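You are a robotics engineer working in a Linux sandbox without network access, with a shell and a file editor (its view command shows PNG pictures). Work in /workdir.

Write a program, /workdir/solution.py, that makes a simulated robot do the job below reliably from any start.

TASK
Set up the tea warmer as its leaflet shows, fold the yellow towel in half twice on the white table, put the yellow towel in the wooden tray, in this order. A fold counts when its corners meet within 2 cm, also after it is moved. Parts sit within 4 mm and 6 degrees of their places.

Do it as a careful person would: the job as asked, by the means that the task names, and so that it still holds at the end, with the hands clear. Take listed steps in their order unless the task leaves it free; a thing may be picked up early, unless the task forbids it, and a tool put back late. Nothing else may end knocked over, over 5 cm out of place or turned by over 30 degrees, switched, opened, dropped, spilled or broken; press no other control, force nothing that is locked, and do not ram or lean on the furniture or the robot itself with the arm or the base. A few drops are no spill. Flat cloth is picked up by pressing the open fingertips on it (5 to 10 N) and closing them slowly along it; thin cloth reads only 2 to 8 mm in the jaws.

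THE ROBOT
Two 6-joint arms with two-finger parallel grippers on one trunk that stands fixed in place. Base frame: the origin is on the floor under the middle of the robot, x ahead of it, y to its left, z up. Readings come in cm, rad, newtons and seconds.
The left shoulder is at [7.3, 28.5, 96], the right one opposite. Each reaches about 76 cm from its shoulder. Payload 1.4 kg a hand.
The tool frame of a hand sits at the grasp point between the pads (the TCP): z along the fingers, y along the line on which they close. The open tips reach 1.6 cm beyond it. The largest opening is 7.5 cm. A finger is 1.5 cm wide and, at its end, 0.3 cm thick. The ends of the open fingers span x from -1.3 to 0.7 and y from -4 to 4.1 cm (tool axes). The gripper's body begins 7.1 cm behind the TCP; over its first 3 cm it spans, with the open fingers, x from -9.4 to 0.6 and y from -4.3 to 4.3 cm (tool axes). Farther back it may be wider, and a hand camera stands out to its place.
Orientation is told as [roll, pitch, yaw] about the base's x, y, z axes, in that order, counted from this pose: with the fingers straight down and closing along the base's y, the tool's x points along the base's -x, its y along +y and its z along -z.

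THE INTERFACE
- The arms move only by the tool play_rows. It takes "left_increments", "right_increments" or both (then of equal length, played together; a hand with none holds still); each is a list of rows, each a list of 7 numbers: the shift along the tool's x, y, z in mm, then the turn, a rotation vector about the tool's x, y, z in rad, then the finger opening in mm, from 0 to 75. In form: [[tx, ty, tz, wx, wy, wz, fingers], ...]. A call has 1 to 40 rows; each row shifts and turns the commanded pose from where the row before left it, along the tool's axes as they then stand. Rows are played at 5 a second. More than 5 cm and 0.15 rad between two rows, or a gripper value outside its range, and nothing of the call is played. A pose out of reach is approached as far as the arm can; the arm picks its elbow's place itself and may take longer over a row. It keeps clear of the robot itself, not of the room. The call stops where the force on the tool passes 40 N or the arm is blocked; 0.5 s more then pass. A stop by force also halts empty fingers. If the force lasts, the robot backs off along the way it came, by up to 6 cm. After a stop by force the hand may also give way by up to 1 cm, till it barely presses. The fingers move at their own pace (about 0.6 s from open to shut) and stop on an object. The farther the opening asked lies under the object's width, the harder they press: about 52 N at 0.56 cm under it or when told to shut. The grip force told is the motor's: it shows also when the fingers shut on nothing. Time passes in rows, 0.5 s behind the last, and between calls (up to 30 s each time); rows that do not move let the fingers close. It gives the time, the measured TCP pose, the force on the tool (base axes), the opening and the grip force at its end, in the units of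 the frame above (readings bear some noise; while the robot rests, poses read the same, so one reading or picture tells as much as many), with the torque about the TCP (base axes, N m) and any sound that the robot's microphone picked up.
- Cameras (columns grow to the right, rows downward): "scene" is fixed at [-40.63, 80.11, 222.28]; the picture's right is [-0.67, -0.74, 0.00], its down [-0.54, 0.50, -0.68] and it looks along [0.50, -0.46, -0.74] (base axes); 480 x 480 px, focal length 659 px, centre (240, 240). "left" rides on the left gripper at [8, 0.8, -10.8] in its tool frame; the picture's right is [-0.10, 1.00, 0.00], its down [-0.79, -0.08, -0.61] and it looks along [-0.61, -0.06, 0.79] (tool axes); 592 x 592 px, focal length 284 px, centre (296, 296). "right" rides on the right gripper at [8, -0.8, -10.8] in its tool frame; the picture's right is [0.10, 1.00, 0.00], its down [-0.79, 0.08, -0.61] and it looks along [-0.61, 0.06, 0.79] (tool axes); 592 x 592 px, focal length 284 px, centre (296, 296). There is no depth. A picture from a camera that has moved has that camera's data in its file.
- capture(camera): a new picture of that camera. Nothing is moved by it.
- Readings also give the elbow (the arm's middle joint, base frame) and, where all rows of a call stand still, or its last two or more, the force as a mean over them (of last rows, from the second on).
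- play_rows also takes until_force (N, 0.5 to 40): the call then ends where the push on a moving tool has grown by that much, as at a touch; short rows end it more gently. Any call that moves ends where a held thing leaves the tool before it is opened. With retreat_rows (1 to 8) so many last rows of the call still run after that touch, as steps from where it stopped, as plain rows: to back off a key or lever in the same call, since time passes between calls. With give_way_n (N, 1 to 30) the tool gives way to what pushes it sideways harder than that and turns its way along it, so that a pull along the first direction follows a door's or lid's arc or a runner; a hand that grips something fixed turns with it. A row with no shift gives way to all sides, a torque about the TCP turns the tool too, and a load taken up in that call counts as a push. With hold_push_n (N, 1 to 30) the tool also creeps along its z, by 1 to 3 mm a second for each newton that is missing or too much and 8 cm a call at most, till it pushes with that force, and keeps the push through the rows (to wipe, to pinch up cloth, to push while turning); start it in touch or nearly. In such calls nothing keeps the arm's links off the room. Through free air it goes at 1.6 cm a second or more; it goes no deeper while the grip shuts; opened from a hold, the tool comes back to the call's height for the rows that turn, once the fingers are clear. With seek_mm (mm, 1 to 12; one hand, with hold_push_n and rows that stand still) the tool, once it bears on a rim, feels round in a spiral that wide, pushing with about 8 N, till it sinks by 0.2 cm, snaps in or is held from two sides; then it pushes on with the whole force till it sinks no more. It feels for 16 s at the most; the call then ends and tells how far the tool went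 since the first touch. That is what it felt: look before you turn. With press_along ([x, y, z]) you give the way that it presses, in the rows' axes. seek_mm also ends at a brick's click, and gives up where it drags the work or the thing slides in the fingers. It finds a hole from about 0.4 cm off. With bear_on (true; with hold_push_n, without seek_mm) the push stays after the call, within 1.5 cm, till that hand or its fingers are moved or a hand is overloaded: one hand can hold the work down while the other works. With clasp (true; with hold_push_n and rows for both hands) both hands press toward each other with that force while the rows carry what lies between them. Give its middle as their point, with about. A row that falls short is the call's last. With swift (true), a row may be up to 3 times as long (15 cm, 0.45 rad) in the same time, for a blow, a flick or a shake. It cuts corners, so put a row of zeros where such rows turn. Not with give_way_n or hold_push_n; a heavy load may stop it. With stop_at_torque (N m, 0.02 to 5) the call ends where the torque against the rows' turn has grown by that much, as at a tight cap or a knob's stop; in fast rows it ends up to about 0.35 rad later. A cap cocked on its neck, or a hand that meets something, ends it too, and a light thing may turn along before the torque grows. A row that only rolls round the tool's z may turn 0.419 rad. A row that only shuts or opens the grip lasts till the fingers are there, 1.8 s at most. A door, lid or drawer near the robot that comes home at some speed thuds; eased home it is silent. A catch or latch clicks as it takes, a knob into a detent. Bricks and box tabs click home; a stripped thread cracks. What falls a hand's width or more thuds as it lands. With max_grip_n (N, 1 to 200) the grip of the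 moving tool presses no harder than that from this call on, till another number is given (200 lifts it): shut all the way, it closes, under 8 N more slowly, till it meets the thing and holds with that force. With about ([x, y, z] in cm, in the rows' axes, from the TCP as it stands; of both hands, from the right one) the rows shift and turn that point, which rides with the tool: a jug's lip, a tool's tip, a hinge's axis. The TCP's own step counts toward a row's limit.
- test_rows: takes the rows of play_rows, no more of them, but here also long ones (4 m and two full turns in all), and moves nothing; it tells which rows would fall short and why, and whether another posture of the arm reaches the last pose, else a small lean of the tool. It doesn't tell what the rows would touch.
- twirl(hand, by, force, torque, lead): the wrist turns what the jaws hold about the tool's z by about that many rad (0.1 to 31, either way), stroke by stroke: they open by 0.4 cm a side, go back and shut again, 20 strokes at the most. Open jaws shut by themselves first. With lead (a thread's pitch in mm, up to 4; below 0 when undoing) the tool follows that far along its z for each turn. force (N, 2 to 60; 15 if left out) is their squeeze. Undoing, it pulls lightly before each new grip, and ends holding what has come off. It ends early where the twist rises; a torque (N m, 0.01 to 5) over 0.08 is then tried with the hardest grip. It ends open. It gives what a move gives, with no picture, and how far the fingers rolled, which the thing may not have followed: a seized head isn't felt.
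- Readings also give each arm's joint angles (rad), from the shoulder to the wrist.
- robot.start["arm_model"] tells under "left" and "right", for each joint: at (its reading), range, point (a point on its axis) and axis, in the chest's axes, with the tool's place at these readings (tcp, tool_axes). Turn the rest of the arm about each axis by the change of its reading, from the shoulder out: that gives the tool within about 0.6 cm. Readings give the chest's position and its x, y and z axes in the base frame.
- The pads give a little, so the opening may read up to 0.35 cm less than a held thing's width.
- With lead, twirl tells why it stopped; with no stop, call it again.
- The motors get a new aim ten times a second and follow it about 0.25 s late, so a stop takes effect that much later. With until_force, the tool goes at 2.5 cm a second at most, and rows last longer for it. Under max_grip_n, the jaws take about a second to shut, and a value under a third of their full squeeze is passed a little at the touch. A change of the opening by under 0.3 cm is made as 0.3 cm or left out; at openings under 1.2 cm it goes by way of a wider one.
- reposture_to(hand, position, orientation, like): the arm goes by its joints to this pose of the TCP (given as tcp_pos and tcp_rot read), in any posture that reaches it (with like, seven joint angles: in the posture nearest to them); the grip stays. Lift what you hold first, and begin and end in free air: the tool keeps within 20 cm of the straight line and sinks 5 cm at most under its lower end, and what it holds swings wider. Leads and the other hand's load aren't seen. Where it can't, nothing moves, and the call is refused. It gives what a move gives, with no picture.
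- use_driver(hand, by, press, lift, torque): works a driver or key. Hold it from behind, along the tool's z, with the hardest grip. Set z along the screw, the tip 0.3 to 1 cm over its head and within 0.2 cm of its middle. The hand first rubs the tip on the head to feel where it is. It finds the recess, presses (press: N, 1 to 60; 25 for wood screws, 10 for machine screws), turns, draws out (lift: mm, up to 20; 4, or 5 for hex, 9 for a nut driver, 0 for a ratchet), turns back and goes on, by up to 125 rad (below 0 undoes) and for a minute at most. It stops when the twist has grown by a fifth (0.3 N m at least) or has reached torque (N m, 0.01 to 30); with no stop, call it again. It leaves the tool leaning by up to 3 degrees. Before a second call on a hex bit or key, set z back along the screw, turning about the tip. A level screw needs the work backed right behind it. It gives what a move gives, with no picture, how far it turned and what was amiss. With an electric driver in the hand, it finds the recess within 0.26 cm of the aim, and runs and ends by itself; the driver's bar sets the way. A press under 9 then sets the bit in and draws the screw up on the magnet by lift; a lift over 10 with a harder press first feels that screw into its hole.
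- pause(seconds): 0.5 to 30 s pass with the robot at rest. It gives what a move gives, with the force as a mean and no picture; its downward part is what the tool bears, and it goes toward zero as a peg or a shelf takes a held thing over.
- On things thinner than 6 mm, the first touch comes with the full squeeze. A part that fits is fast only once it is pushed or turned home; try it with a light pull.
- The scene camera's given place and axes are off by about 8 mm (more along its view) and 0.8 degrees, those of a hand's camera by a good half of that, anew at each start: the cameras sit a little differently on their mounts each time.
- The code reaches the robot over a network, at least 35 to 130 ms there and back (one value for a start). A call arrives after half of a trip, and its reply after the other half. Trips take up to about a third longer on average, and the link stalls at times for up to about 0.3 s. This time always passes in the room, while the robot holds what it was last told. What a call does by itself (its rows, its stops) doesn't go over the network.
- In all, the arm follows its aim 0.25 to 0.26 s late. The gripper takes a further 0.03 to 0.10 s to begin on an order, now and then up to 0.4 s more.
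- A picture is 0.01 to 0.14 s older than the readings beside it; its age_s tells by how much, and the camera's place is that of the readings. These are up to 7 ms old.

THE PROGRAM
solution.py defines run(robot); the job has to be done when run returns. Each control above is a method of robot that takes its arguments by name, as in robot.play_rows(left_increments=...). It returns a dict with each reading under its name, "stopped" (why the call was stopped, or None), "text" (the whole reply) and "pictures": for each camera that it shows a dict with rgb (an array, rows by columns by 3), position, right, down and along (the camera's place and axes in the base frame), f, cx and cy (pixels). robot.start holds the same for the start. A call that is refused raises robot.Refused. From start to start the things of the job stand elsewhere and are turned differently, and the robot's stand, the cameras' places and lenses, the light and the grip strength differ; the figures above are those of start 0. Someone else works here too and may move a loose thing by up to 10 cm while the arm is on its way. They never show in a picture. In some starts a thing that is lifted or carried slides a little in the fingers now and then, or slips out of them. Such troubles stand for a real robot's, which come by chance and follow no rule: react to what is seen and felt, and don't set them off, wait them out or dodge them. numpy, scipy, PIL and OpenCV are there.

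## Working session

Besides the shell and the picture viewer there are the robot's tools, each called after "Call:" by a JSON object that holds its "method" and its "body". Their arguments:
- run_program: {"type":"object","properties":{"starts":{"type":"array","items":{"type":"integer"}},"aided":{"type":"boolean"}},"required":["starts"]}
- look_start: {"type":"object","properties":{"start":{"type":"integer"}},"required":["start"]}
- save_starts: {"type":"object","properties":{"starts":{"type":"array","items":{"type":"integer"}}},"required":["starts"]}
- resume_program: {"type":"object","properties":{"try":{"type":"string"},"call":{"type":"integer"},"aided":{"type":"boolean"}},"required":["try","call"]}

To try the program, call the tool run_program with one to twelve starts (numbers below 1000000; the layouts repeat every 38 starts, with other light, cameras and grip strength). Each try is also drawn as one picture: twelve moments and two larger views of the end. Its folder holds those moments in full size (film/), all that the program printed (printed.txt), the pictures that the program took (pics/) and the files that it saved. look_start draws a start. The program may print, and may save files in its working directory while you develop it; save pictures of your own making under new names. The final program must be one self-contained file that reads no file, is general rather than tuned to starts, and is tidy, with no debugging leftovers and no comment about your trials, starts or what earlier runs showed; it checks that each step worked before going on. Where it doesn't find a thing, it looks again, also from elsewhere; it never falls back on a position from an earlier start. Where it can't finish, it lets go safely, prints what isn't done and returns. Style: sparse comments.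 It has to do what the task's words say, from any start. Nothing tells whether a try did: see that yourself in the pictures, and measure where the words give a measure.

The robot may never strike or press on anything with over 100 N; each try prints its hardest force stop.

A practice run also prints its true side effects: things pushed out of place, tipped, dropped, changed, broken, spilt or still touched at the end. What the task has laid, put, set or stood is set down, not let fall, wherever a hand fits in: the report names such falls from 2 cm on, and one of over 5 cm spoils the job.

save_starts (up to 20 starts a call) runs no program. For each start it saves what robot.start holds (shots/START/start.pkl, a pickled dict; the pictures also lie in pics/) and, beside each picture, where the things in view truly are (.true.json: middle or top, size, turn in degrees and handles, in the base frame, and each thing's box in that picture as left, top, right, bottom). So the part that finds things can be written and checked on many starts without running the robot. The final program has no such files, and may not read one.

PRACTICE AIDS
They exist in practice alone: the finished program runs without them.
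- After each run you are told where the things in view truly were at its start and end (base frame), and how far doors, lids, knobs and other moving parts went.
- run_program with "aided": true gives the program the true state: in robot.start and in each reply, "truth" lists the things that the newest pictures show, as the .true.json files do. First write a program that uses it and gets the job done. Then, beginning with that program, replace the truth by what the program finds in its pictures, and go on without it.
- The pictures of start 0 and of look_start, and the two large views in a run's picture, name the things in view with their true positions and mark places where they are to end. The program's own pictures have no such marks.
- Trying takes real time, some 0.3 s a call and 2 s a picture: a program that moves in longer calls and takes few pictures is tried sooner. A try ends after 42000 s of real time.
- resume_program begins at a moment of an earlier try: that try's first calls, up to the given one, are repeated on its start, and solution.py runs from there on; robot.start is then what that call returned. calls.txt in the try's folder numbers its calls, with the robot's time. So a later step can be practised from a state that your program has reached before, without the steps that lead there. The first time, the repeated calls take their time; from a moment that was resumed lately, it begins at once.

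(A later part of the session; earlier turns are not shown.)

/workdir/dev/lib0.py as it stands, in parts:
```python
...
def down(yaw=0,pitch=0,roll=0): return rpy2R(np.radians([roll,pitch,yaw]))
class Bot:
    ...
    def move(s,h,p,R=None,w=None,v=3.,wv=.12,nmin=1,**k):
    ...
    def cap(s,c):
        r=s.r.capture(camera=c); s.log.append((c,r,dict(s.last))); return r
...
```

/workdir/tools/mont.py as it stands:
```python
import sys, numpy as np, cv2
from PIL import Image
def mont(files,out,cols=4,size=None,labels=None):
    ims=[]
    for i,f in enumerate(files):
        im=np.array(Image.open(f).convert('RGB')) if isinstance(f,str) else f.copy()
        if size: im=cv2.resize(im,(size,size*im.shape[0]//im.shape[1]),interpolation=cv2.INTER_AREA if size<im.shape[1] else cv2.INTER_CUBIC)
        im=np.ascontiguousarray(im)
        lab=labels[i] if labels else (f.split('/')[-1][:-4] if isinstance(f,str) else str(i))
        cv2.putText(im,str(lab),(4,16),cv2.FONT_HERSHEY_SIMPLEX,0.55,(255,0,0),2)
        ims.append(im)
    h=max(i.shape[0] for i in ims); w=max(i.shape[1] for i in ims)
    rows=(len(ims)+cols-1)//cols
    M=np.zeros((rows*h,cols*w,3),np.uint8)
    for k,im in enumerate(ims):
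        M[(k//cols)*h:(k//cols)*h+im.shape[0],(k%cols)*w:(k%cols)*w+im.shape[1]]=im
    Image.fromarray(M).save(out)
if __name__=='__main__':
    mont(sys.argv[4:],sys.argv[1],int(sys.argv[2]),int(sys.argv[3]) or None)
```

Call:
{"method": "run_program", "body": {"starts": [17], "aided": true}}

```text
start 17: the program ran to its end; ended at 34 s after 32 calls; force stops 0; side effects: none; picture: runs/005_start17/film.png
truly, at the start (base frame, cm): green tea warmer middle [49.0, -24.5, 76.5], turned -45.0 degrees; tealight middle [36.2, -28.6, 74.8], turned -100.0 degrees; cross grate middle [31.8, -36.2, 74.6], turned -49.0 degrees; green teapot middle [48.9, -47.0, 78.4], turned 180.0 degrees; ginger piece middle [40.6, -36.6, 74.8], turned -94.0 degrees; steel infuser middle [48.0, -35.9, 77.0], turned -90.0 degrees; blooming tea ball middle [34.3, -20.2, 76.0], turned -91.0 degrees; green teapot lid middle [34.2, -53.6, 75.9], turned -82.0 degrees; yellow towel middle [46.5, 2.9, 74.1], its own corners [[30.4, 21.2, 74.2], [31.6, -15.0, 74.3], [61.7, -14.9, 74.1], [60.5, 21.4, 74.1]], 100% lying open; white table top [51.5, -8.0, 74.0], turned -90.0 degrees; towel tray top [49.0, 33.2, 74.5], turned 2.0 degrees; little dish middle [34.3, -20.2, 74.6], turned -91.0 degrees; wooden tray middle [49.0, 33.2, 75.2], turned 2.0 degrees; teapot leaflet middle [68.9, -38.0, 85.4], turned -90.0 degrees
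truly, at the end (base frame, cm): green tea warmer middle [49.0, -24.5, 76.5], turned -45.0 degrees; tealight middle [36.2, -28.6, 74.8], turned -100.0 degrees; cross grate middle [31.8, -36.2, 74.6], turned -49.0 degrees; green teapot middle [48.9, -47.0, 78.4], turned 180.0 degrees; ginger piece middle [40.6, -36.6, 74.8], turned -94.0 degrees; steel infuser middle [48.0, -35.9, 77.0], turned -90.0 degrees; blooming tea ball middle [34.3, -20.2, 76.0], turned -91.0 degrees; green teapot lid middle [34.2, -53.6, 75.9], turned -82.0 degrees; yellow towel middle [46.5, 2.9, 74.1], its own corners [[30.4, 21.2, 74.2], [31.6, -15.0, 74.3], [61.7, -14.9, 74.1], [60.5, 21.4, 74.1]], 100% lying open; white table top [51.5, -8.0, 74.0], turned -90.0 degrees; towel tray top [49.0, 33.2, 74.5], turned 2.0 degrees; little dish middle [34.3, -20.2, 74.6], turned -91.0 degrees; teapot leaflet middle [68.9, -38.0, 85.4], turned -90.0 degrees; wooden tray middle [49.0, 33.2, 75.2], turned 2.0 degrees
ight cmd [ 62 -31  88] err [-0.88  0.39  0.16] rot [ 0.2  0.3 -0. ] F [3.3, 0.1, -0.2] w 7.49 q [-0.012, 0.976, 0.0, 0.796, 0.939, 1.562, -0.01] None [] t 6.2 1.0
right cmd [ 64 -31  92] err [-0.83  0.34  0.17] rot [0.  0.5 0. ] F [0.2, 0.9, 0.1] w 7.49 q [-0.014, 0.679, 0.0, 1.299, 0.387, 1.562, -0.009] None [] t 7.4 0.7
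right cmd [ 64 -45  94] err [-0.95  0.27  0.54] rot [-0.2 -0.2 -0.3] F [-4.3, 1.3, -1.7] w 7.49 q [-0.293, 0.759, 0.0, 1.072, 0.545, 1.37, -0.209] None [] t 9.1 1.2
right cmd [ 50.  -24.5  90. ] err [-0.8   0.49  0.18] rot [0.1 0.1 0.3] F [0.8, -0.1, 0.1] w 7.49 q [0.141, 0.508, 0.0, 1.494, 0.796, 1.616, 0.129] None [] t 11.5 1.7
right cmd [ 49.  -24.5  83. ] err [-0.99  0.43  0.32] rot [ 0.  -0.4  0.1] F [-1.2, -1.4, 0.6] w 7.49 q [0.127, 0.866, 0.0, 1.176, 1.094, 1.573, 0.127] None [] t 12.7 0.9
right cmd [ 49.  -24.5  83. ] err [-0.89  0.41  0.21] rot [ 0.2  0.5 -0.2] F [0.8, 0.5, 0.0] w 7.49 q [0.161, 0.398, 0.0, 2.04, 0.108, 1.662, 0.138] None [] t 14.4 1.2
right cmd [ 49.  -24.5  83. ] err [-0.86  0.46  0.38] rot [ 0.  -0.3  0.3] F [-1.0, 1.2, 0.0] w 7.49 q [0.009, 0.557, 0.0, 1.737, 0.606, 1.004, -1.147] None [] t 17.6 1.8
right cmd [ 49.  -24.5  83. ] err [-0.8   0.41  0.52] rot [ 0.3 -0.2  0. ] F [0.4, 0.2, 0.0] w 7.49 q [0.276, 0.654, 0.0, 1.559, 0.871, 2.176, 1.482] None [] t 22.4 3.0
right cmd [ 49.  -24.5  88. ] err [-0.76  0.48  0.47] rot [-0.1 -0.2  0.1] F [1.8, -0.2, 0.8] w 7.49 q [0.129, 0.845, 0.0, 1.007, 1.286, 1.573, 0.126] None [] t 25.4 2.0
right cmd [ 49 -36  86] err [-0.75  0.28  0.58] rot [-0.5 -0.1 -0.1] F [-2.7, 0.5, -0.5] w 7.49 q [-0.119, 0.853, 0.0, 1.068, 1.218, 1.58, -0.119] None [] t 26.7 1.0
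right cmd [ 49 -47  87] err [-0.8   0.33  0.46] rot [-0.6  0.1 -0.1] F [-3.2, 1.2, -0.5] w 7.49 q [-0.34, 1.005, 0.0, 0.754, 1.381, 1.581, -0.339] None [] t 28.1 0.9
right cmd [ 34.  -53.6  87. ] err [-0.85  0.18  0.18] rot [-0.3  0.6 -0.1] F [0.8, -1.0, 0.0] w 7.49 q [-0.634, 0.531, 0.0, 1.585, 1.03, 1.581, -0.634] None [] t 29.9 1.3
right cmd [ 34.  -53.6  81. ] err [-0.89  0.13  0.51] rot [-0.5  0.1 -0.1] F [-0.8, -0.1, 0.2] w 7.49 q [-0.637, 0.609, 0.0, 1.703, 0.826, 1.58, -0.635] None [] t 30.8 0.7
right cmd [ 32 -36  81] err [-0.79  0.4   0.27] rot [0.1 0.3 0.2] F [0.8, 0.3, 0.3] w 7.49 q [-0.187, 0.33, 0.0, 2.154, 0.665, 1.569, -0.19] None [] t 32.6 1.2
right cmd [ 35 -24  81] err [-0.85  0.44  0.41] rot [0.6 0.  0.1] F [-1.0, -0.7, 0.3] w 7.49 q [0.19, 0.414, 0.0, 2.019, 0.705, 1.56, 0.188] None [] t 34.2 1.1
```

```bash
cd /workdir && head -c 900 runs/005_start17/printed.txt; python3 - <<'E'
import sys,glob; sys.path.insert(0,'tools')
from mont import mont
import numpy as np
from PIL import Image
fs=sorted(glob.glob('runs/005_start17/pics/*_right.png'))[1:]
ims=[np.array(Image.open(f).convert('RGB'))[:420][::-1,::-1] for f in fs]
mont(ims[:5],'view/a.png',2,950,labels=[f[-13:] for f in fs[:5]])
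mont(ims[5:],'view/b.png',3,650,labels=[f[-13:] for f in fs[5:]])
E
```

```text
right cmd [ 45 -38 100] err [-0.06  0.15  0.12] rot [-0.2 -0.1 -0.2] F [1.6, -0.6, 0.7] w 7.49 q [-0.213, 0.25, 0.0, 1.477, 0.988, 1.485, -0.192] None [] t 1.9 1.3
right cmd [ 60 -45  93] err [-1.15  0.56  0.06] rot [ 0.1  0.9 -0.1] F [-0.3, -0.6, -1.2] w 7.49 q [-0.281, 1.121, 0.0, 0.311, 1.304, 1.457, -0.255] None [] t 3.7 1.2
right cmd [ 62 -45  89] err [-0.71  0.23  0.79] rot [-0.5 -1.4 -0.1] F [-1.0, -0.6, 0.7] w 7.49 q [-0.274, 1.216, 0.0, 0.264, 1.211, 1.459, -0.25] None [] t 4.7 0.7
right cmd [ 62 -31  88] err [-0.88  0.39  0.16] rot [ 0.2  0.3 -0. ] F [3.3, 0.1, -0.2] w 7.49 q [-0.012, 0.976, 0.0, 0.796, 0.939, 1.562, -0.01] None [] t 6.2 1.0
right cmd [ 64 -31  92] err [-0.83  0.34  0.17] rot [0.  0.5 0. ] F [0.2, 0.9, 0.1] w 7.49 q [-0.014, 0.679, 0.0, 1.299, 0.387, 1.562, -0.009] None [] t 7.4 0.7
right cmd [ 64 -45  94] err [-0.95  0.27  0.54] rot [-0.2 -0.2 -0.3] F [-4.3, 1
```

View /workdir/view/a.png

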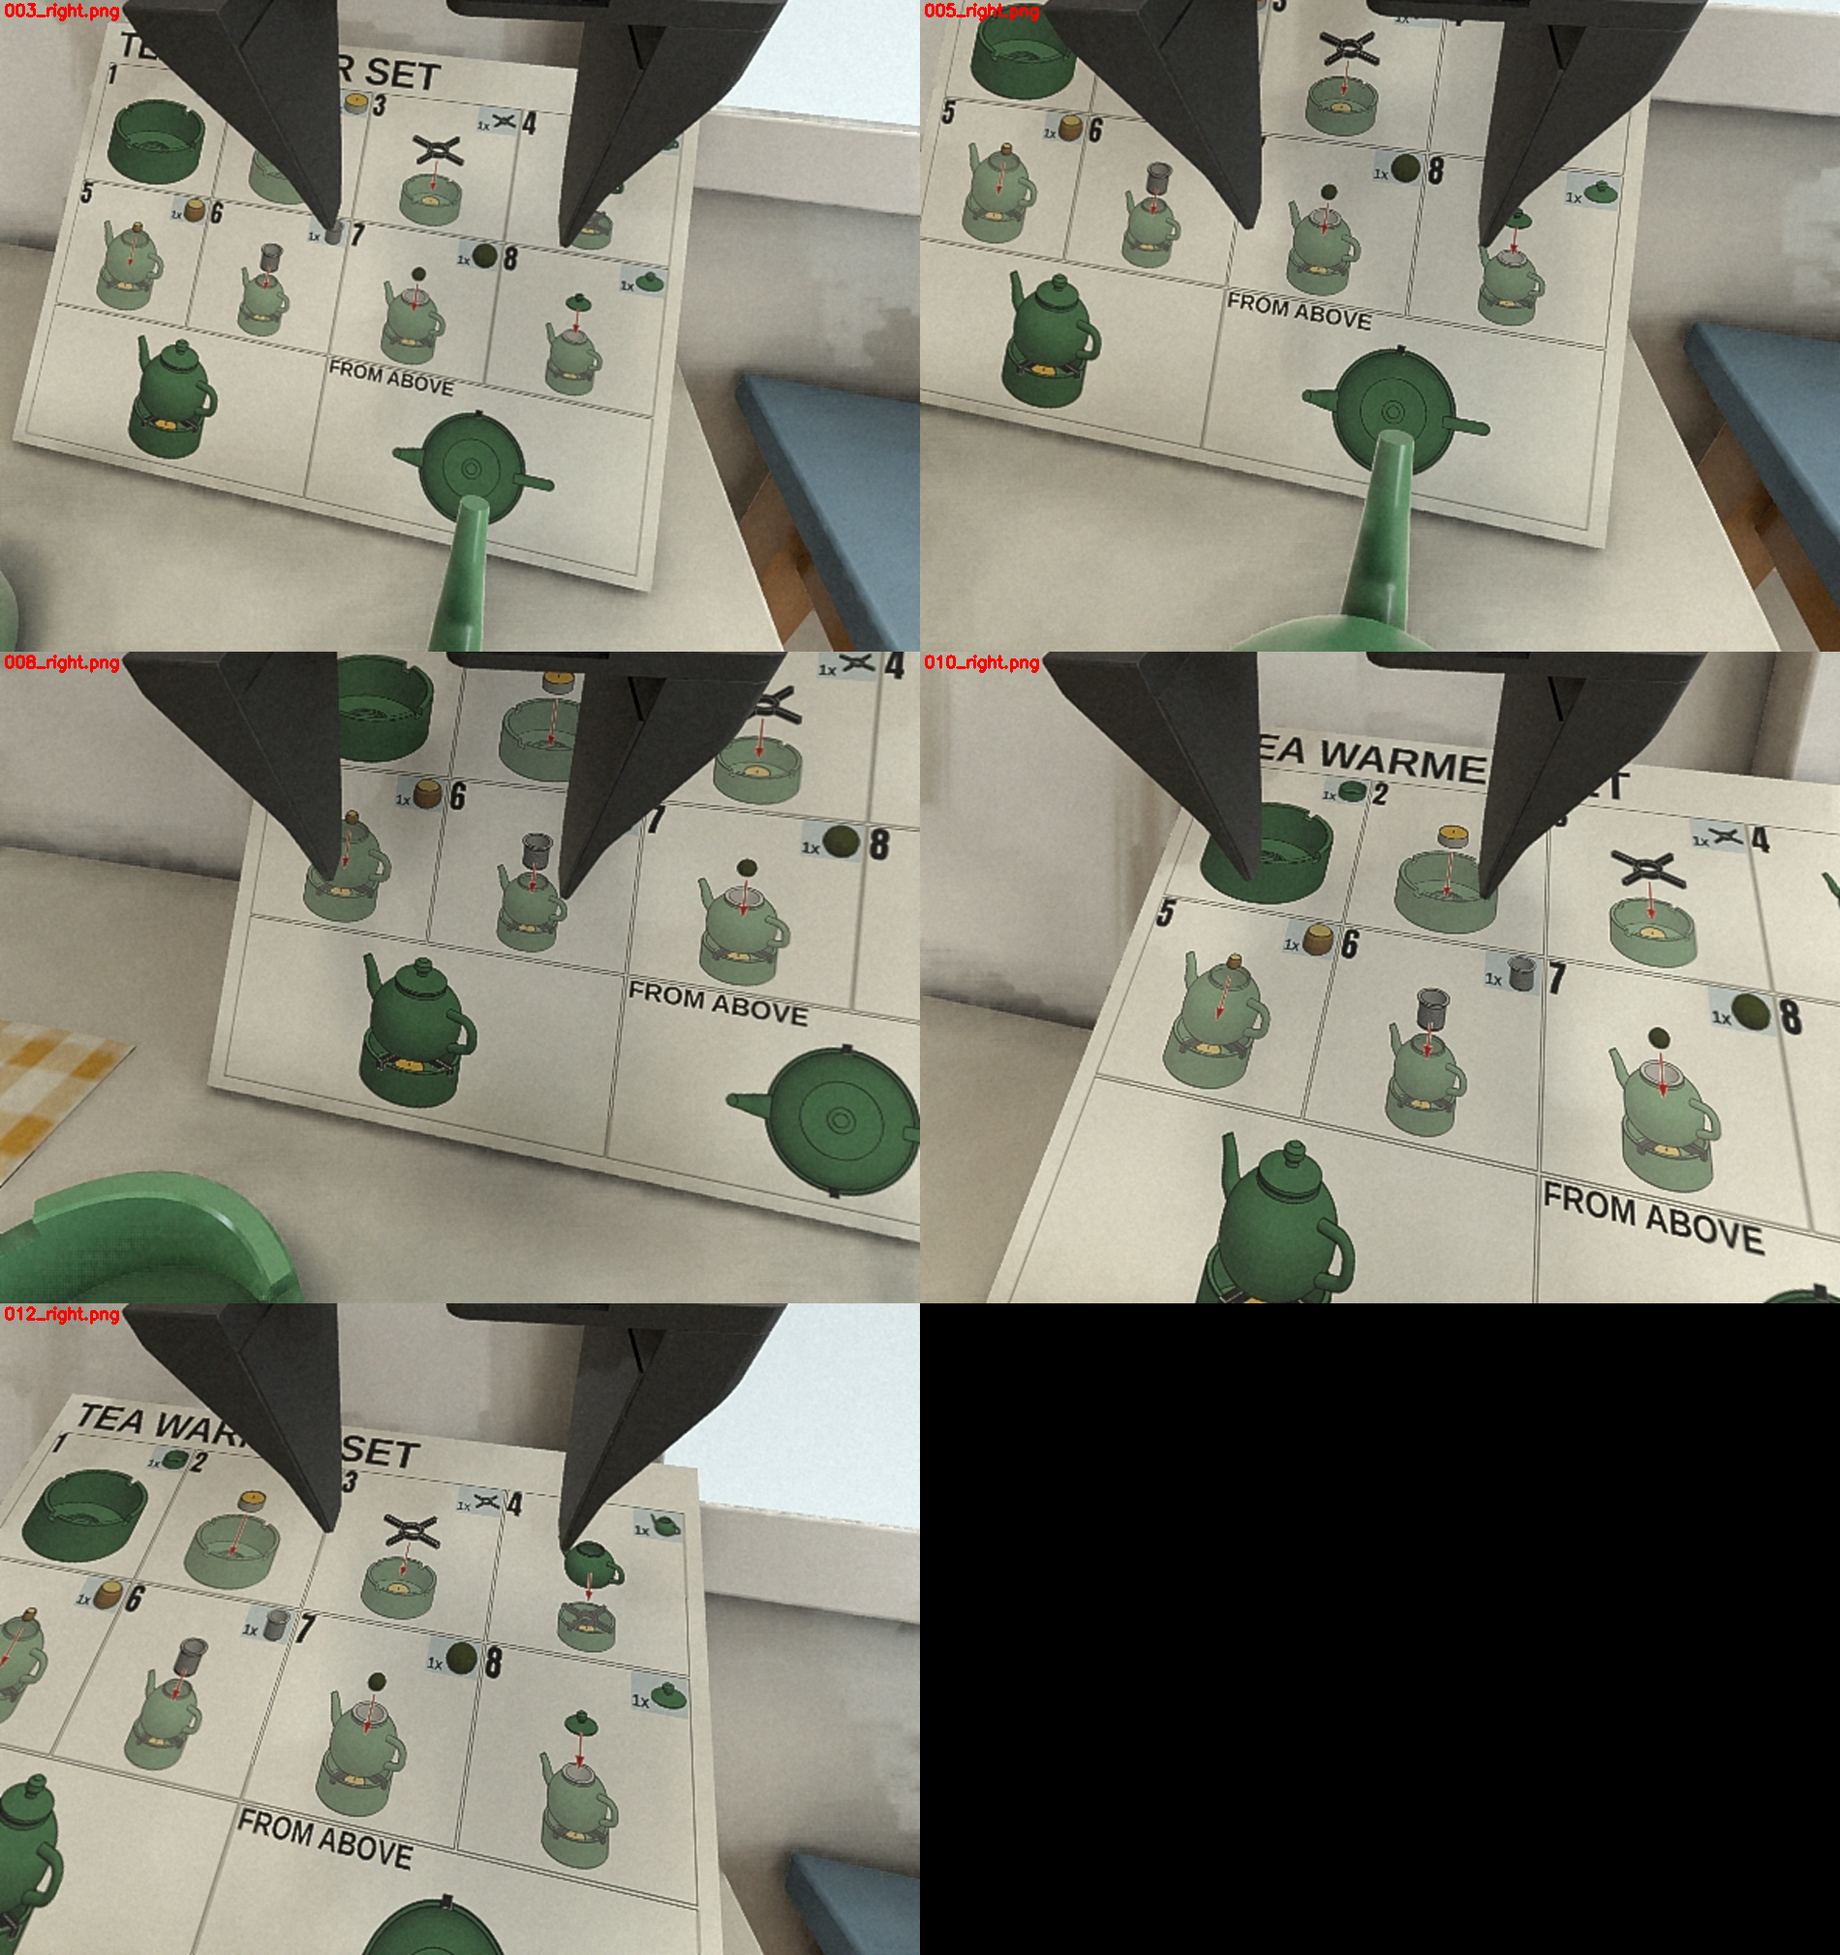

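View /workdir/view/b.png

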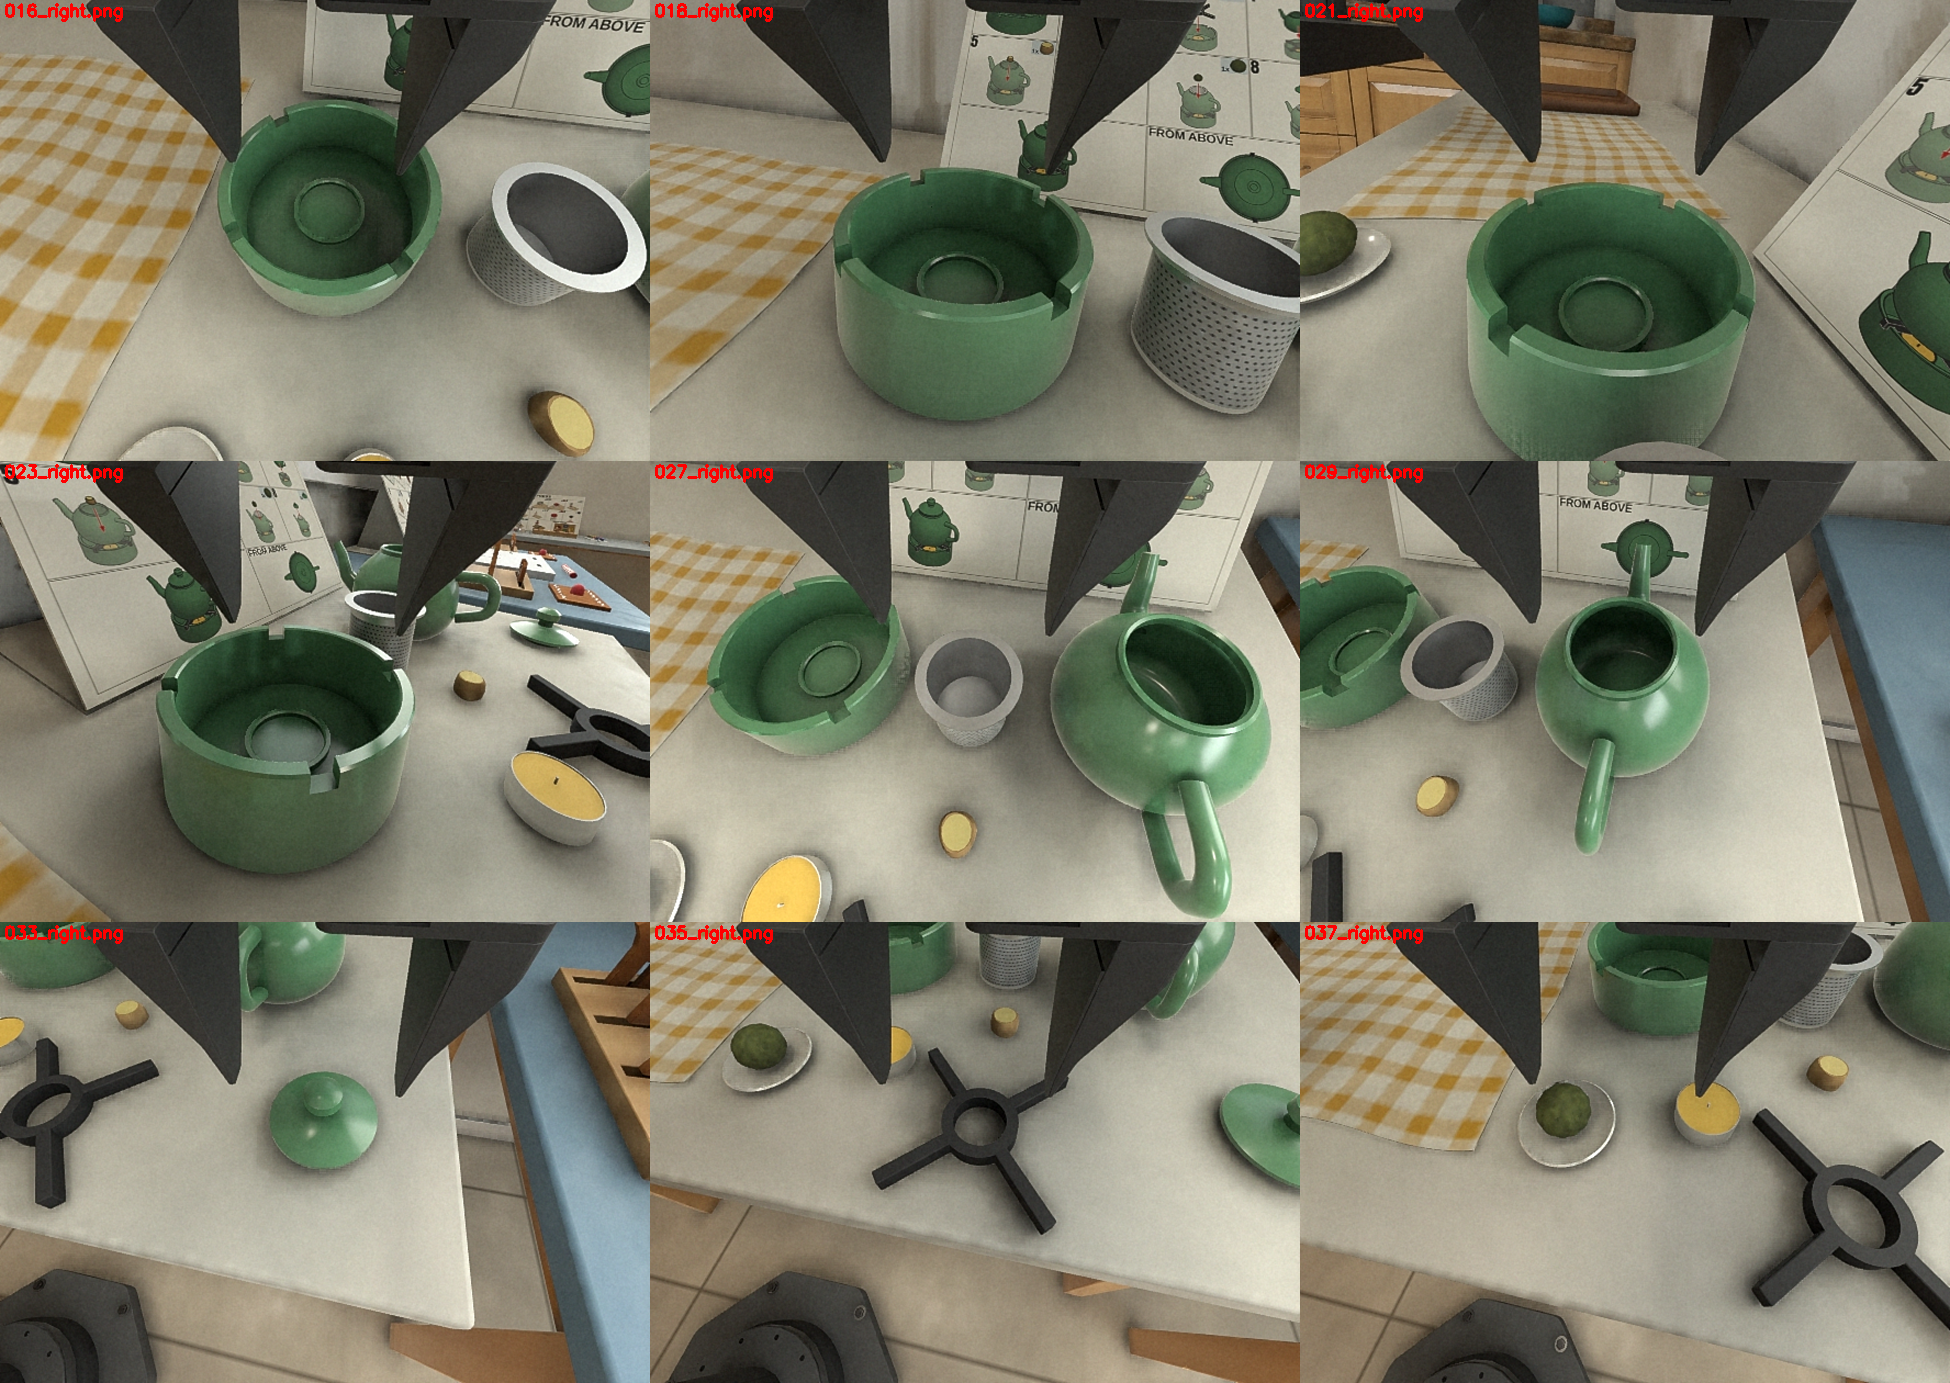

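```bash
cd /workdir && cat > tools/common.py <<'E'
import sys,glob,pickle,json,os
import numpy as np, cv2
from PIL import Image
sys.path.insert(0,'/workdir/tools')
from mont import mont
from scipy.spatial.transform import Rotation as Rot
np.set_printoptions(precision=2,suppress=True,linewidth=200)
def loadlog(run):
    return pickle.load(open(glob.glob(f'/workdir/runs/{run}*/log.pkl')[0],'rb'))
def camR(p):
    M=np.stack([p['right'],p['down'],p['along']],1); u,s,v=np.linalg.svd(M); return u@v
def proj(p,X,pos=None,R=None):
    pos=p['position'] if pos is None else pos; R=camR(p) if R is None else R
    Y=(np.asarray(X,float)-pos)@R
    return Y[...,:2]/Y[...,2:]*p['f']+[p['cx'],p['cy']]
def circ(c,r,z,n=72):
    a=np.linspace(0,2*np.pi,n,endpoint=False); return np.stack([c[0]+r*np.cos(a),c[1]+r*np.sin(a),np.full(n,z)],1)
def save(im,f): Image.fromarray(np.ascontiguousarray(im)).save('/workdir/view/'+f)
E
python3 - <<'E'
import sys; sys.path.insert(0,'/workdir/tools')
from common import *
L=loadlog('005')
print(L[5][1]['truth'] if isinstance(L[5][1]['truth'],list) else L[5][1]['truth'].keys())
ims=[]
for i in (5,6,9,10,12,13):
    c,r,last=L[i]; p=r['pictures'][c]; im=p['rgb'].copy()
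    for cc,rr,z in [((49,-24.5),6.2,79),((49,-24.5),6.2,74),((48,-35.9),3.2,80),((48.9,-47),3.2,82.8),((36.2,-28.6),1.9,75.6),((40.6,-36.6),1.1,75.6),((31.8,-36.2),2.2,75.2),((34.2,-53.6),3.3,75),((34.3,-20.2),3,75.1)]:
        for u in proj(p,circ(cc,rr,z)): 
            if abs(u).max()<2000: cv2.circle(im,(int(u[0]),int(u[1])),1,(255,0,0),-1)
    ims.append(im[:400][::-1,::-1])
mont(ims,'view/a.png',3,None)
for s in range(0,38,4):
    d=pickle.load(open(f'shots/{s}/start.pkl','rb'))
    R0=np.diag([-1.,1,-1]); out=[]
    for h in ('left','right'):
        p=d['pictures'][h]; R=Rot.from_euler('xyz',d[h+'_tcp_rot']).as_matrix()@R0
        out.append((p['f'],p['cx'],R.T@(p['position']-d[h+'_tcp_pos']),R.T@p['along']))
    print(s,out)
E
```

```text
[{'name': 'green tea warmer', 'centre': [49.0, -24.5, 76.5], 'size': [12.4, 12.4, 5.0], 'yaw': -45.0, 'tilt': 0, 'foot_top_z': [74.0, 79.0]}, {'name': 'tealight', 'centre': [36.2, -28.6, 74.8], 'size': [3.8, 3.8, 1.6], 'yaw': -100.0, 'tilt': 0, 'foot_top_z': [74.0, 75.6]}, {'name': 'cross grate', 'centre': [31.8, -36.2, 74.6], 'size': [13.2, 13.2, 1.2], 'yaw': -49.0, 'tilt': 0, 'foot_top_z': [74.0, 75.2]}, {'name': 'green teapot', 'centre': [48.9, -47.0, 78.4], 'size': [19.2, 11.2, 8.8], 'yaw': 180.0, 'tilt': 0, 'foot_top_z': [74.0, 82.8]}, {'name': 'ginger piece', 'centre': [40.6, -36.6, 74.8], 'size': [2.2, 2.2, 1.6], 'yaw': -94.0, 'tilt': 0, 'foot_top_z': [74.0, 75.6]}, {'name': 'steel infuser', 'centre': [48.0, -35.9, 77.0], 'size': [6.4, 6.4, 6.0], 'yaw': -90.0, 'tilt': 0, 'foot_top_z': [74.0, 80.0]}, {'name': 'blooming tea ball', 'centre': [34.3, -20.2, 76.0], 'size': [3.2, 3.2, 3.2], 'yaw': -91.0, 'tilt': 0, 'foot_top_z': [74.4, 77.6]}, {'name': 'green teapot lid', 'centre': [34.2, -53.6, 75.9], 'size': [6.6, 6.6, 3.8],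 'yaw': -82.0, 'tilt': 0, 'foot_top_z': [74.0, 77.8]}, {'name': 'yellow towel', 'centre': [46.5, 2.9, 74.1], 'corners': [[60.5, 21.4, 74.1], [30.4, 21.2, 74.2], [31.6, -15.0, 74.3], [61.7, -14.9, 74.1]], 'top_z': 74.3, 'own_corners': [[30.4, 21.2, 74.2], [31.6, -15.0, 74.3], [61.7, -14.9, 74.1], [60.5, 21.4, 74.1]], 'lies_open': 1.0}, {'name': 'white table', 'top': [51.5, -8.0, 74.0], 'size': [106.0, 50.0], 'yaw': -90.0}, {'name': 'towel tray', 'top': [49.0, 33.2, 74.5], 'size': [25.8, 19.8], 'yaw': 2.0}, {'name': 'little dish', 'centre': [34.3, -20.2, 74.6], 'size': [6.0, 5.7, 1.1], 'yaw': -91.0, 'tilt': 0, 'foot_top_z': [74.0, 75.1]}, {'name': 'teapot leaflet', 'centre': [68.9, -38.0, 85.4], 'size': [36.0, 17.1, 22.8], 'yaw': -90.0, 'tilt': 0, 'foot_top_z': [74.0, 96.8]}, {'name': 'wooden tray', 'centre': [49.0, 33.2, 75.2], 'size': [27.0, 21.0, 2.5], 'yaw': 2.0, 'tilt': 0, 'foot_top_z': [74.0, 76.5]}]
0 [(284.0, 296.0, array([  8.07,   0.8 , -10.71]), array([-0.61, -0.06,  0.79])), (284.0, 296.0, array([  8.04,  -0.87, -10.78]), array([-0.61,  0.06,  0.79]))]
4 [(284.0, 296.0, array([  8.05,   0.78, -10.73]), array([-0.61, -0.06,  0.79])), (284.0, 296.0, array([  8.04,  -0.86, -10.8 ]), array([-0.61,  0.06,  0.79]))]
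8 [(284.0, 296.0, array([  8.04,   0.83, -10.72]), array([-0.61, -0.06,  0.79])), (284.0, 296.0, array([  8.03,  -0.88, -10.82]), array([-0.61,  0.06,  0.79]))]
12 [(284.0, 296.0, array([  8.04,   0.81, -10.7 ]), array([-0.61, -0.06,  0.79])), (284.0, 296.0, array([  8.02,  -0.87, -10.81]), array([-0.61,  0.06,  0.79]))]
16 [(284.0, 296.0, array([  8.15,   0.85, -10.62]), array([-0.61, -0.06,  0.79])), (284.0, 296.0, array([  8.04,  -0.87, -10.81]), array([-0.61,  0.06,  0.79]))]
20 [(284.0, 296.0, array([  8.04,   0.82, -10.73]), array([-0.61, -0.06,  0.79])), (284.0, 296.0, array([  8.04,  -0.92, -10.78]), array([-0.61,  0.06,  0.79]))]
24 [(284.0, 296.0, array([  8.03,   0.83, -10.71]), array([-0.61, -0.06,  0.79])), (284.0, 296.0, array([  8.  ,  -0.89, -10.78]), array([-0.61,  0.06,  0.79]))]
28 [(284.0, 296.0, array([  8.01,   0.85, -10.71]), array([-0.61, -0.06,  0.79])), (284.0, 296.0, array([  7.99,  -0.89, -10.83]), array([-0.61,  0.06,  0.79]))]
32 [(284.0, 296.0, array([  8.01,   0.83, -10.71]), array([-0.61, -0.06,  0.79])), (284.0, 296.0, array([  8.07,  -0.88, -10.83]), array([-0.61,  0.06,  0.79]))]
36 [(284.0, 296.0, array([  8.06,   0.82, -10.7 ]), array([-0.61, -0.06,  0.79])), (284.0, 296.0, array([  8.04,  -0.89, -10.79]), array([-0.61,  0.06,  0.79]))]
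```

View /workdir/view/a.png

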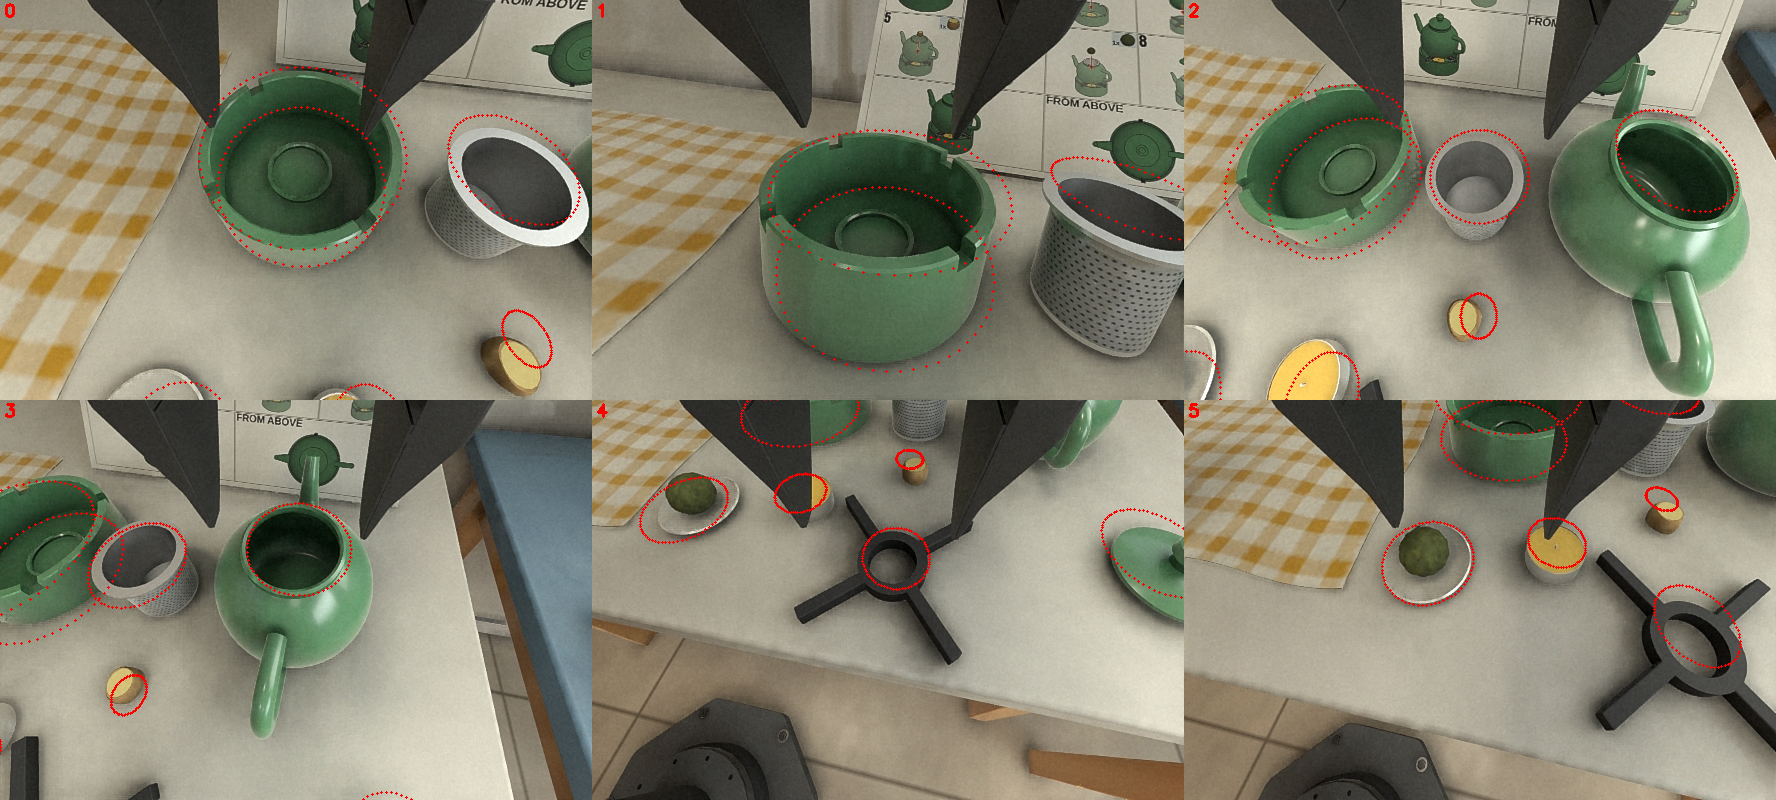

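```bash
cd /workdir && cat dev/lib0.py > solution.py; cat >> solution.py <<'E'
def run(robot):
    b=Bot(robot)
    # finger shape
    b.move('right',[35,-30,96],down(0,-20))
    for w in (75,60,45,30,15,0,75):
        b.move('right',[35,-30,96],down(0,-20),w=w,nmin=4); b.cap('right')
    b.move('left',[36,5,97],down(0,0),w=0)
    b.move('right',[35,-10,104],down(90,-50)); b.cap('right')
    b.move('left',[36,5,97],down(0,0),w=75,nmin=4); b.cap('right')
    b.move('left',[36,5,97],down(-45,0),w=40); b.cap('right')
    b.move('right',[35,-20,104],down(90,-50))
    b.move('left',[36,5,97],down(-90,0),w=40); b.cap('right')
    b.move('right',[35,-30,96],down(0,-20))
    b.move('left',[30,20,97],down(0,0),w=75)
    # same pose reached from different sides
    P=np.array([45,-36,90.])
    for d in ([3,0,0],[-3,0,0],[0,3,0],[0,-3,0],[0,0,3],[0,0,-3]):
        b.move('right',P+d,down(0,-10)); b.move('right',P,down(0,-10)); b.cap('right')
    for R in (down(12,-10),down(-12,-10),down(0,0),down(0,-20),down(0,-10,10),down(0,-10,-10)):
        b.move('right',P,R); b.move('right',P,down(0,-10)); b.cap('right')
    for d in (.2,.2,.2,.2,.2,-.2,-.2,-.2,-.2,-.2):
        P=P+[0,d,0]; b.move('right',P,down(0,-10)); b.cap('right')
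    b.save()
E
```

```text
(no output)
```

Call:
{"method": "run_program", "body": {"starts": [17], "aided": true}}

```text
start 17: the program ran to its end; ended at 61 s after 83 calls; force stops 0; side effects: none; picture: runs/006_start17/film.png
truly, at the start (base frame, cm): green tea warmer middle [49.0, -24.5, 76.5], turned -45.0 degrees; tealight middle [36.2, -28.6, 74.8], turned -100.0 degrees; cross grate middle [31.8, -36.2, 74.6], turned -49.0 degrees; green teapot middle [48.9, -47.0, 78.4], turned 180.0 degrees; ginger piece middle [40.6, -36.6, 74.8], turned -94.0 degrees; steel infuser middle [48.0, -35.9, 77.0], turned -90.0 degrees; blooming tea ball middle [34.3, -20.2, 76.0], turned -91.0 degrees; green teapot lid middle [34.2, -53.6, 75.9], turned -82.0 degrees; yellow towel middle [46.5, 2.9, 74.1], its own corners [[30.4, 21.2, 74.2], [31.6, -15.0, 74.3], [61.7, -14.9, 74.1], [60.5, 21.4, 74.1]], 100% lying open; white table top [51.5, -8.0, 74.0], turned -90.0 degrees; towel tray top [49.0, 33.2, 74.5], turned 2.0 degrees; little dish middle [34.3, -20.2, 74.6], turned -91.0 degrees; wooden tray middle [49.0, 33.2, 75.2], turned 2.0 degrees; teapot leaflet middle [68.9, -38.0, 85.4], turned -90.0 degrees
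truly, at the end (base frame, cm): green tea warmer middle [49.0, -24.5, 76.5], turned -45.0 degrees; tealight middle [36.2, -28.6, 74.8], turned -100.0 degrees; cross grate middle [31.8, -36.2, 74.6], turned -49.0 degrees; green teapot middle [48.9, -47.0, 78.4], turned 180.0 degrees; ginger piece middle [40.6, -36.6, 74.8], turned -94.0 degrees; steel infuser middle [48.0, -35.9, 77.0], turned -90.0 degrees; blooming tea ball middle [34.3, -20.2, 76.0], turned -91.0 degrees; green teapot lid middle [34.2, -53.6, 75.9], turned -82.0 degrees; yellow towel middle [46.5, 2.9, 74.1], its own corners [[30.4, 21.2, 74.2], [31.6, -15.0, 74.3], [61.7, -14.9, 74.1], [60.5, 21.4, 74.1]], 100% lying open; white table top [51.5, -8.0, 74.0], turned -90.0 degrees; towel tray top [49.0, 33.2, 74.5], turned 2.0 degrees; little dish middle [34.3, -20.2, 74.6], turned -91.0 degrees; teapot leaflet middle [68.9, -38.0, 85.4], turned -90.0 degrees; wooden tray middle [49.0, 33.2, 75.2], turned 2.0 degrees; lower tree half middle [40.5, -76.1, 78.7], turned -90.0 degrees
8  0.04] rot [-0.  -0.  -0.2] F [-3.0, -0.2, -0.5] w 7.49 q [-0.15, 0.506, 0.0, 1.489, 0.974, 1.546, -0.143] None [] t 49.2 0.8
right cmd [ 45. -36.  90.] err [0.   0.01 0.13] rot [-0.2 -0.2 -0.3] F [-0.3, 0.2, -0.2] w 7.49 q [-0.215, 0.536, 0.0, 1.449, 1.019, 1.367, -0.209] None [] t 50.2 0.7
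right cmd [ 45. -36.  90.] err [-0.04 -0.09 -0.15] rot [ 0.2  0.2 -0.2] F [2.1, -0.8, 0.8] w 7.49 q [-0.15, 0.511, 0.0, 1.489, 0.974, 1.543, -0.145] None [] t 51.1 0.7
right cmd [ 45. -36.  90.] err [-0.09 -0.02 -0.09] rot [ 0.3  0.4 -0.1] F [1.4, -0.2, 0.8] w 7.49 q [-0.08, 0.499, 0.0, 1.515, 0.948, 1.726, -0.077] None [] t 52.1 0.7
right cmd [ 45. -36.  90.] err [0.01 0.   0.18] rot [-0.1 -0.3 -0.1] F [0.4, -1.3, 1.3] w 7.49 q [-0.147, 0.501, 0.0, 1.492, 0.972, 1.546, -0.141] None [] t 53.0 0.6
right cmd [ 45.  -35.8  90. ] err [-0.02 -0.08  0.17] rot [-0.1 -0.3 -0.1] F [0.4, -0.7, -0.3] w 7.49 q [-0.145, 0.501, 0.0, 1.492, 0.97, 1.548, -0.14] None [] t 53.9 0.5
right cmd [ 45.  -35.6  90. ] err [ 0.   -0.13  0.16] rot [-0.1 -0.3 -0.1] F [1.7, -0.7, -0.2] w 7.49 q [-0.14, 0.501, 0.0, 1.492, 0.97, 1.548, -0.136] None [] t 54.6 0.5
right cmd [ 45.  -35.4  90. ] err [ 0.04 -0.13  0.15] rot [-0.  -0.2 -0.1] F [0.2, -0.4, 0.0] w 7.49 q [-0.136, 0.501, 0.0, 1.492, 0.97, 1.548, -0.131] None [] t 55.4 0.5
right cmd [ 45.  -35.2  90. ] err [-0.04 -0.13  0.01] rot [-0.  -0.1 -0.1] F [-1.6, 0.2, -0.8] w 7.49 q [-0.131, 0.501, 0.0, 1.497, 0.969, 1.548, -0.127] None [] t 56.2 0.5
right cmd [ 45. -35.  90.] err [-0.01 -0.07  0.03] rot [ 0.1 -0.1 -0.1] F [0.5, -0.9, 1.0] w 7.49 q [-0.126, 0.501, 0.0, 1.499, 0.969, 1.548, -0.12] None [] t 57.0 0.5
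right cmd [ 45.  -35.2  90. ] err [-0.01 -0.05  0.05] rot [ 0.1 -0.1 -0.3] F [1.8, 0.5, 0.1] w 7.49 q [-0.129, 0.501, 0.0, 1.497, 0.969, 1.548, -0.122] None [] t 57.8 0.5
right cmd [ 45.  -35.4  90. ] err [0.   0.08 0.04] rot [ 0.1 -0.1 -0.2] F [-1.3, -0.4, 0.8] w 7.49 q [-0.131, 0.501, 0.0, 1.496, 0.97, 1.548, -0.126] None [] t 58.6 0.6
right cmd [ 45.  -35.6  90. ] err [-0.02  0.04  0.07] rot [-0.  -0.1 -0.2] F [-1.9, 0.5, -0.1] w 7.49 q [-0.138, 0.501, 0.0, 1.496, 0.97, 1.546, -0.131] None [] t 59.4 0.5
right cmd [ 45.  -35.8  90. ] err [-0.05  0.11  0.06] rot [-0.  -0.1 -0.2] F [-0.3, 0.2, 0.1] w 7.49 q [-0.14, 0.501, 0.0, 1.496, 0.97, 1.548, -0.134] None [] t 60.2 0.5
right cmd [ 45. -36.  90.] err [-0.07  0.09  0.07] rot [-0.1 -0.1 -0.2] F [0.2, 0.6, -0.5] w 7.49 q [-0.145, 0.501, 0.0, 1.496, 0.97, 1.548, -0.14] None [] t 61.0 0.6
```

```bash
cd /workdir && python3 - <<'E'
import sys; sys.path.insert(0,'/workdir/tools')
from common import *
L=loadlog('006')
ims=[L[i][1]['pictures']['right']['rgb'] for i in (0,3,5,7,8,10)]
ims=[np.clip((im/255.)**0.6*255,0,255).astype(np.uint8) for im in ims]
mont(ims,'view/a.png',3,None)
# image shift between repeats of one pose
sift=cv2.SIFT_create(3000)
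def feat(i):
    g=cv2.cvtColor(L[i][1]['pictures']['right']['rgb'],cv2.COLOR_RGB2GRAY); m=np.zeros_like(g); m[:240]=255; m[:380,240:360]=255
    return sift.detectAndCompute(g,m)
k0,d0=feat(11)
for i in range(12,len(L)):
    k,d=feat(i); ms=[a for a,b in cv2.BFMatcher().knnMatch(d0,d,k=2) if a.distance<.7*b.distance]
    A=np.array([k0[m.queryIdx].pt for m in ms]);B=np.array([k[m.trainIdx].pt for m in ms])
    M,inl=cv2.estimateAffinePartial2D(A-296,B-296,ransacReprojThreshold=3)
    print(i,inl.sum(),'rot',round(np.degrees(np.arctan2(M[1,0],M[0,0])),2),'shift',M[:,2],L[i][2]['right_tcp_pos'])
E
```

```text
12 52 rot 0.13 shift [ 4.97 -4.93] [44.89, -36.12, 90.2]
13 50 rot 0.07 shift [ 2.47 -5.41] [44.99, -36.07, 90.23]
14 72 rot -0.14 shift [-0.33  0.72] [44.89, -35.99, 89.81]
15 63 rot 0.01 shift [ 0.32 -5.76] [45.04, -35.96, 90.23]
16 69 rot -0.2 shift [-0.44  0.83] [44.88, -36.02, 89.8]
17 60 rot 0.37 shift [ 0.03 -2.89] [45.0, -35.99, 90.0]
18 54 rot -0.11 shift [ 3.88 -2.3 ] [44.98, -36.1, 90.03]
19 69 rot 0.09 shift [ 0.13 -1.33] [45.01, -35.98, 89.94]
20 58 rot -0.16 shift [ 4.41 -2.99] [44.99, -36.08, 90.04]
21 61 rot -0.26 shift [ 3.   -0.56] [44.96, -36.09, 89.85]
22 62 rot 0.08 shift [ 1.91 -5.05] [45.01, -36.0, 90.18]
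23 53 rot 0.03 shift [ 1.96 -4.74] [44.98, -35.88, 90.17]
24 64 rot -0.12 shift [ 0.87 -4.78] [45.0, -35.73, 90.16]
25 56 rot -0.22 shift [-2.12 -5.17] [45.04, -35.53, 90.15]
26 52 rot -0.38 shift [-4.34 -3.13] [44.96, -35.33, 90.01]
27 38 rot -0.3 shift [-9.86 -3.21] [44.99, -35.07, 90.03]
28 40 rot -0.71 shift [-7.1  -4.38] [44.99, -35.25, 90.05]
29 49 rot -0.26 shift [-7.84 -4.53] [45.0, -35.32, 90.04]
30 50 rot -0.1 shift [-6.08 -4.33] [44.98, -35.56, 90.07]
31 67 rot -0.14 shift [-2.52 -3.98] [44.95, -35.69, 90.06]
32 63 rot -0.02 shift [-0.09 -3.48] [44.93, -35.91, 90.07]
```

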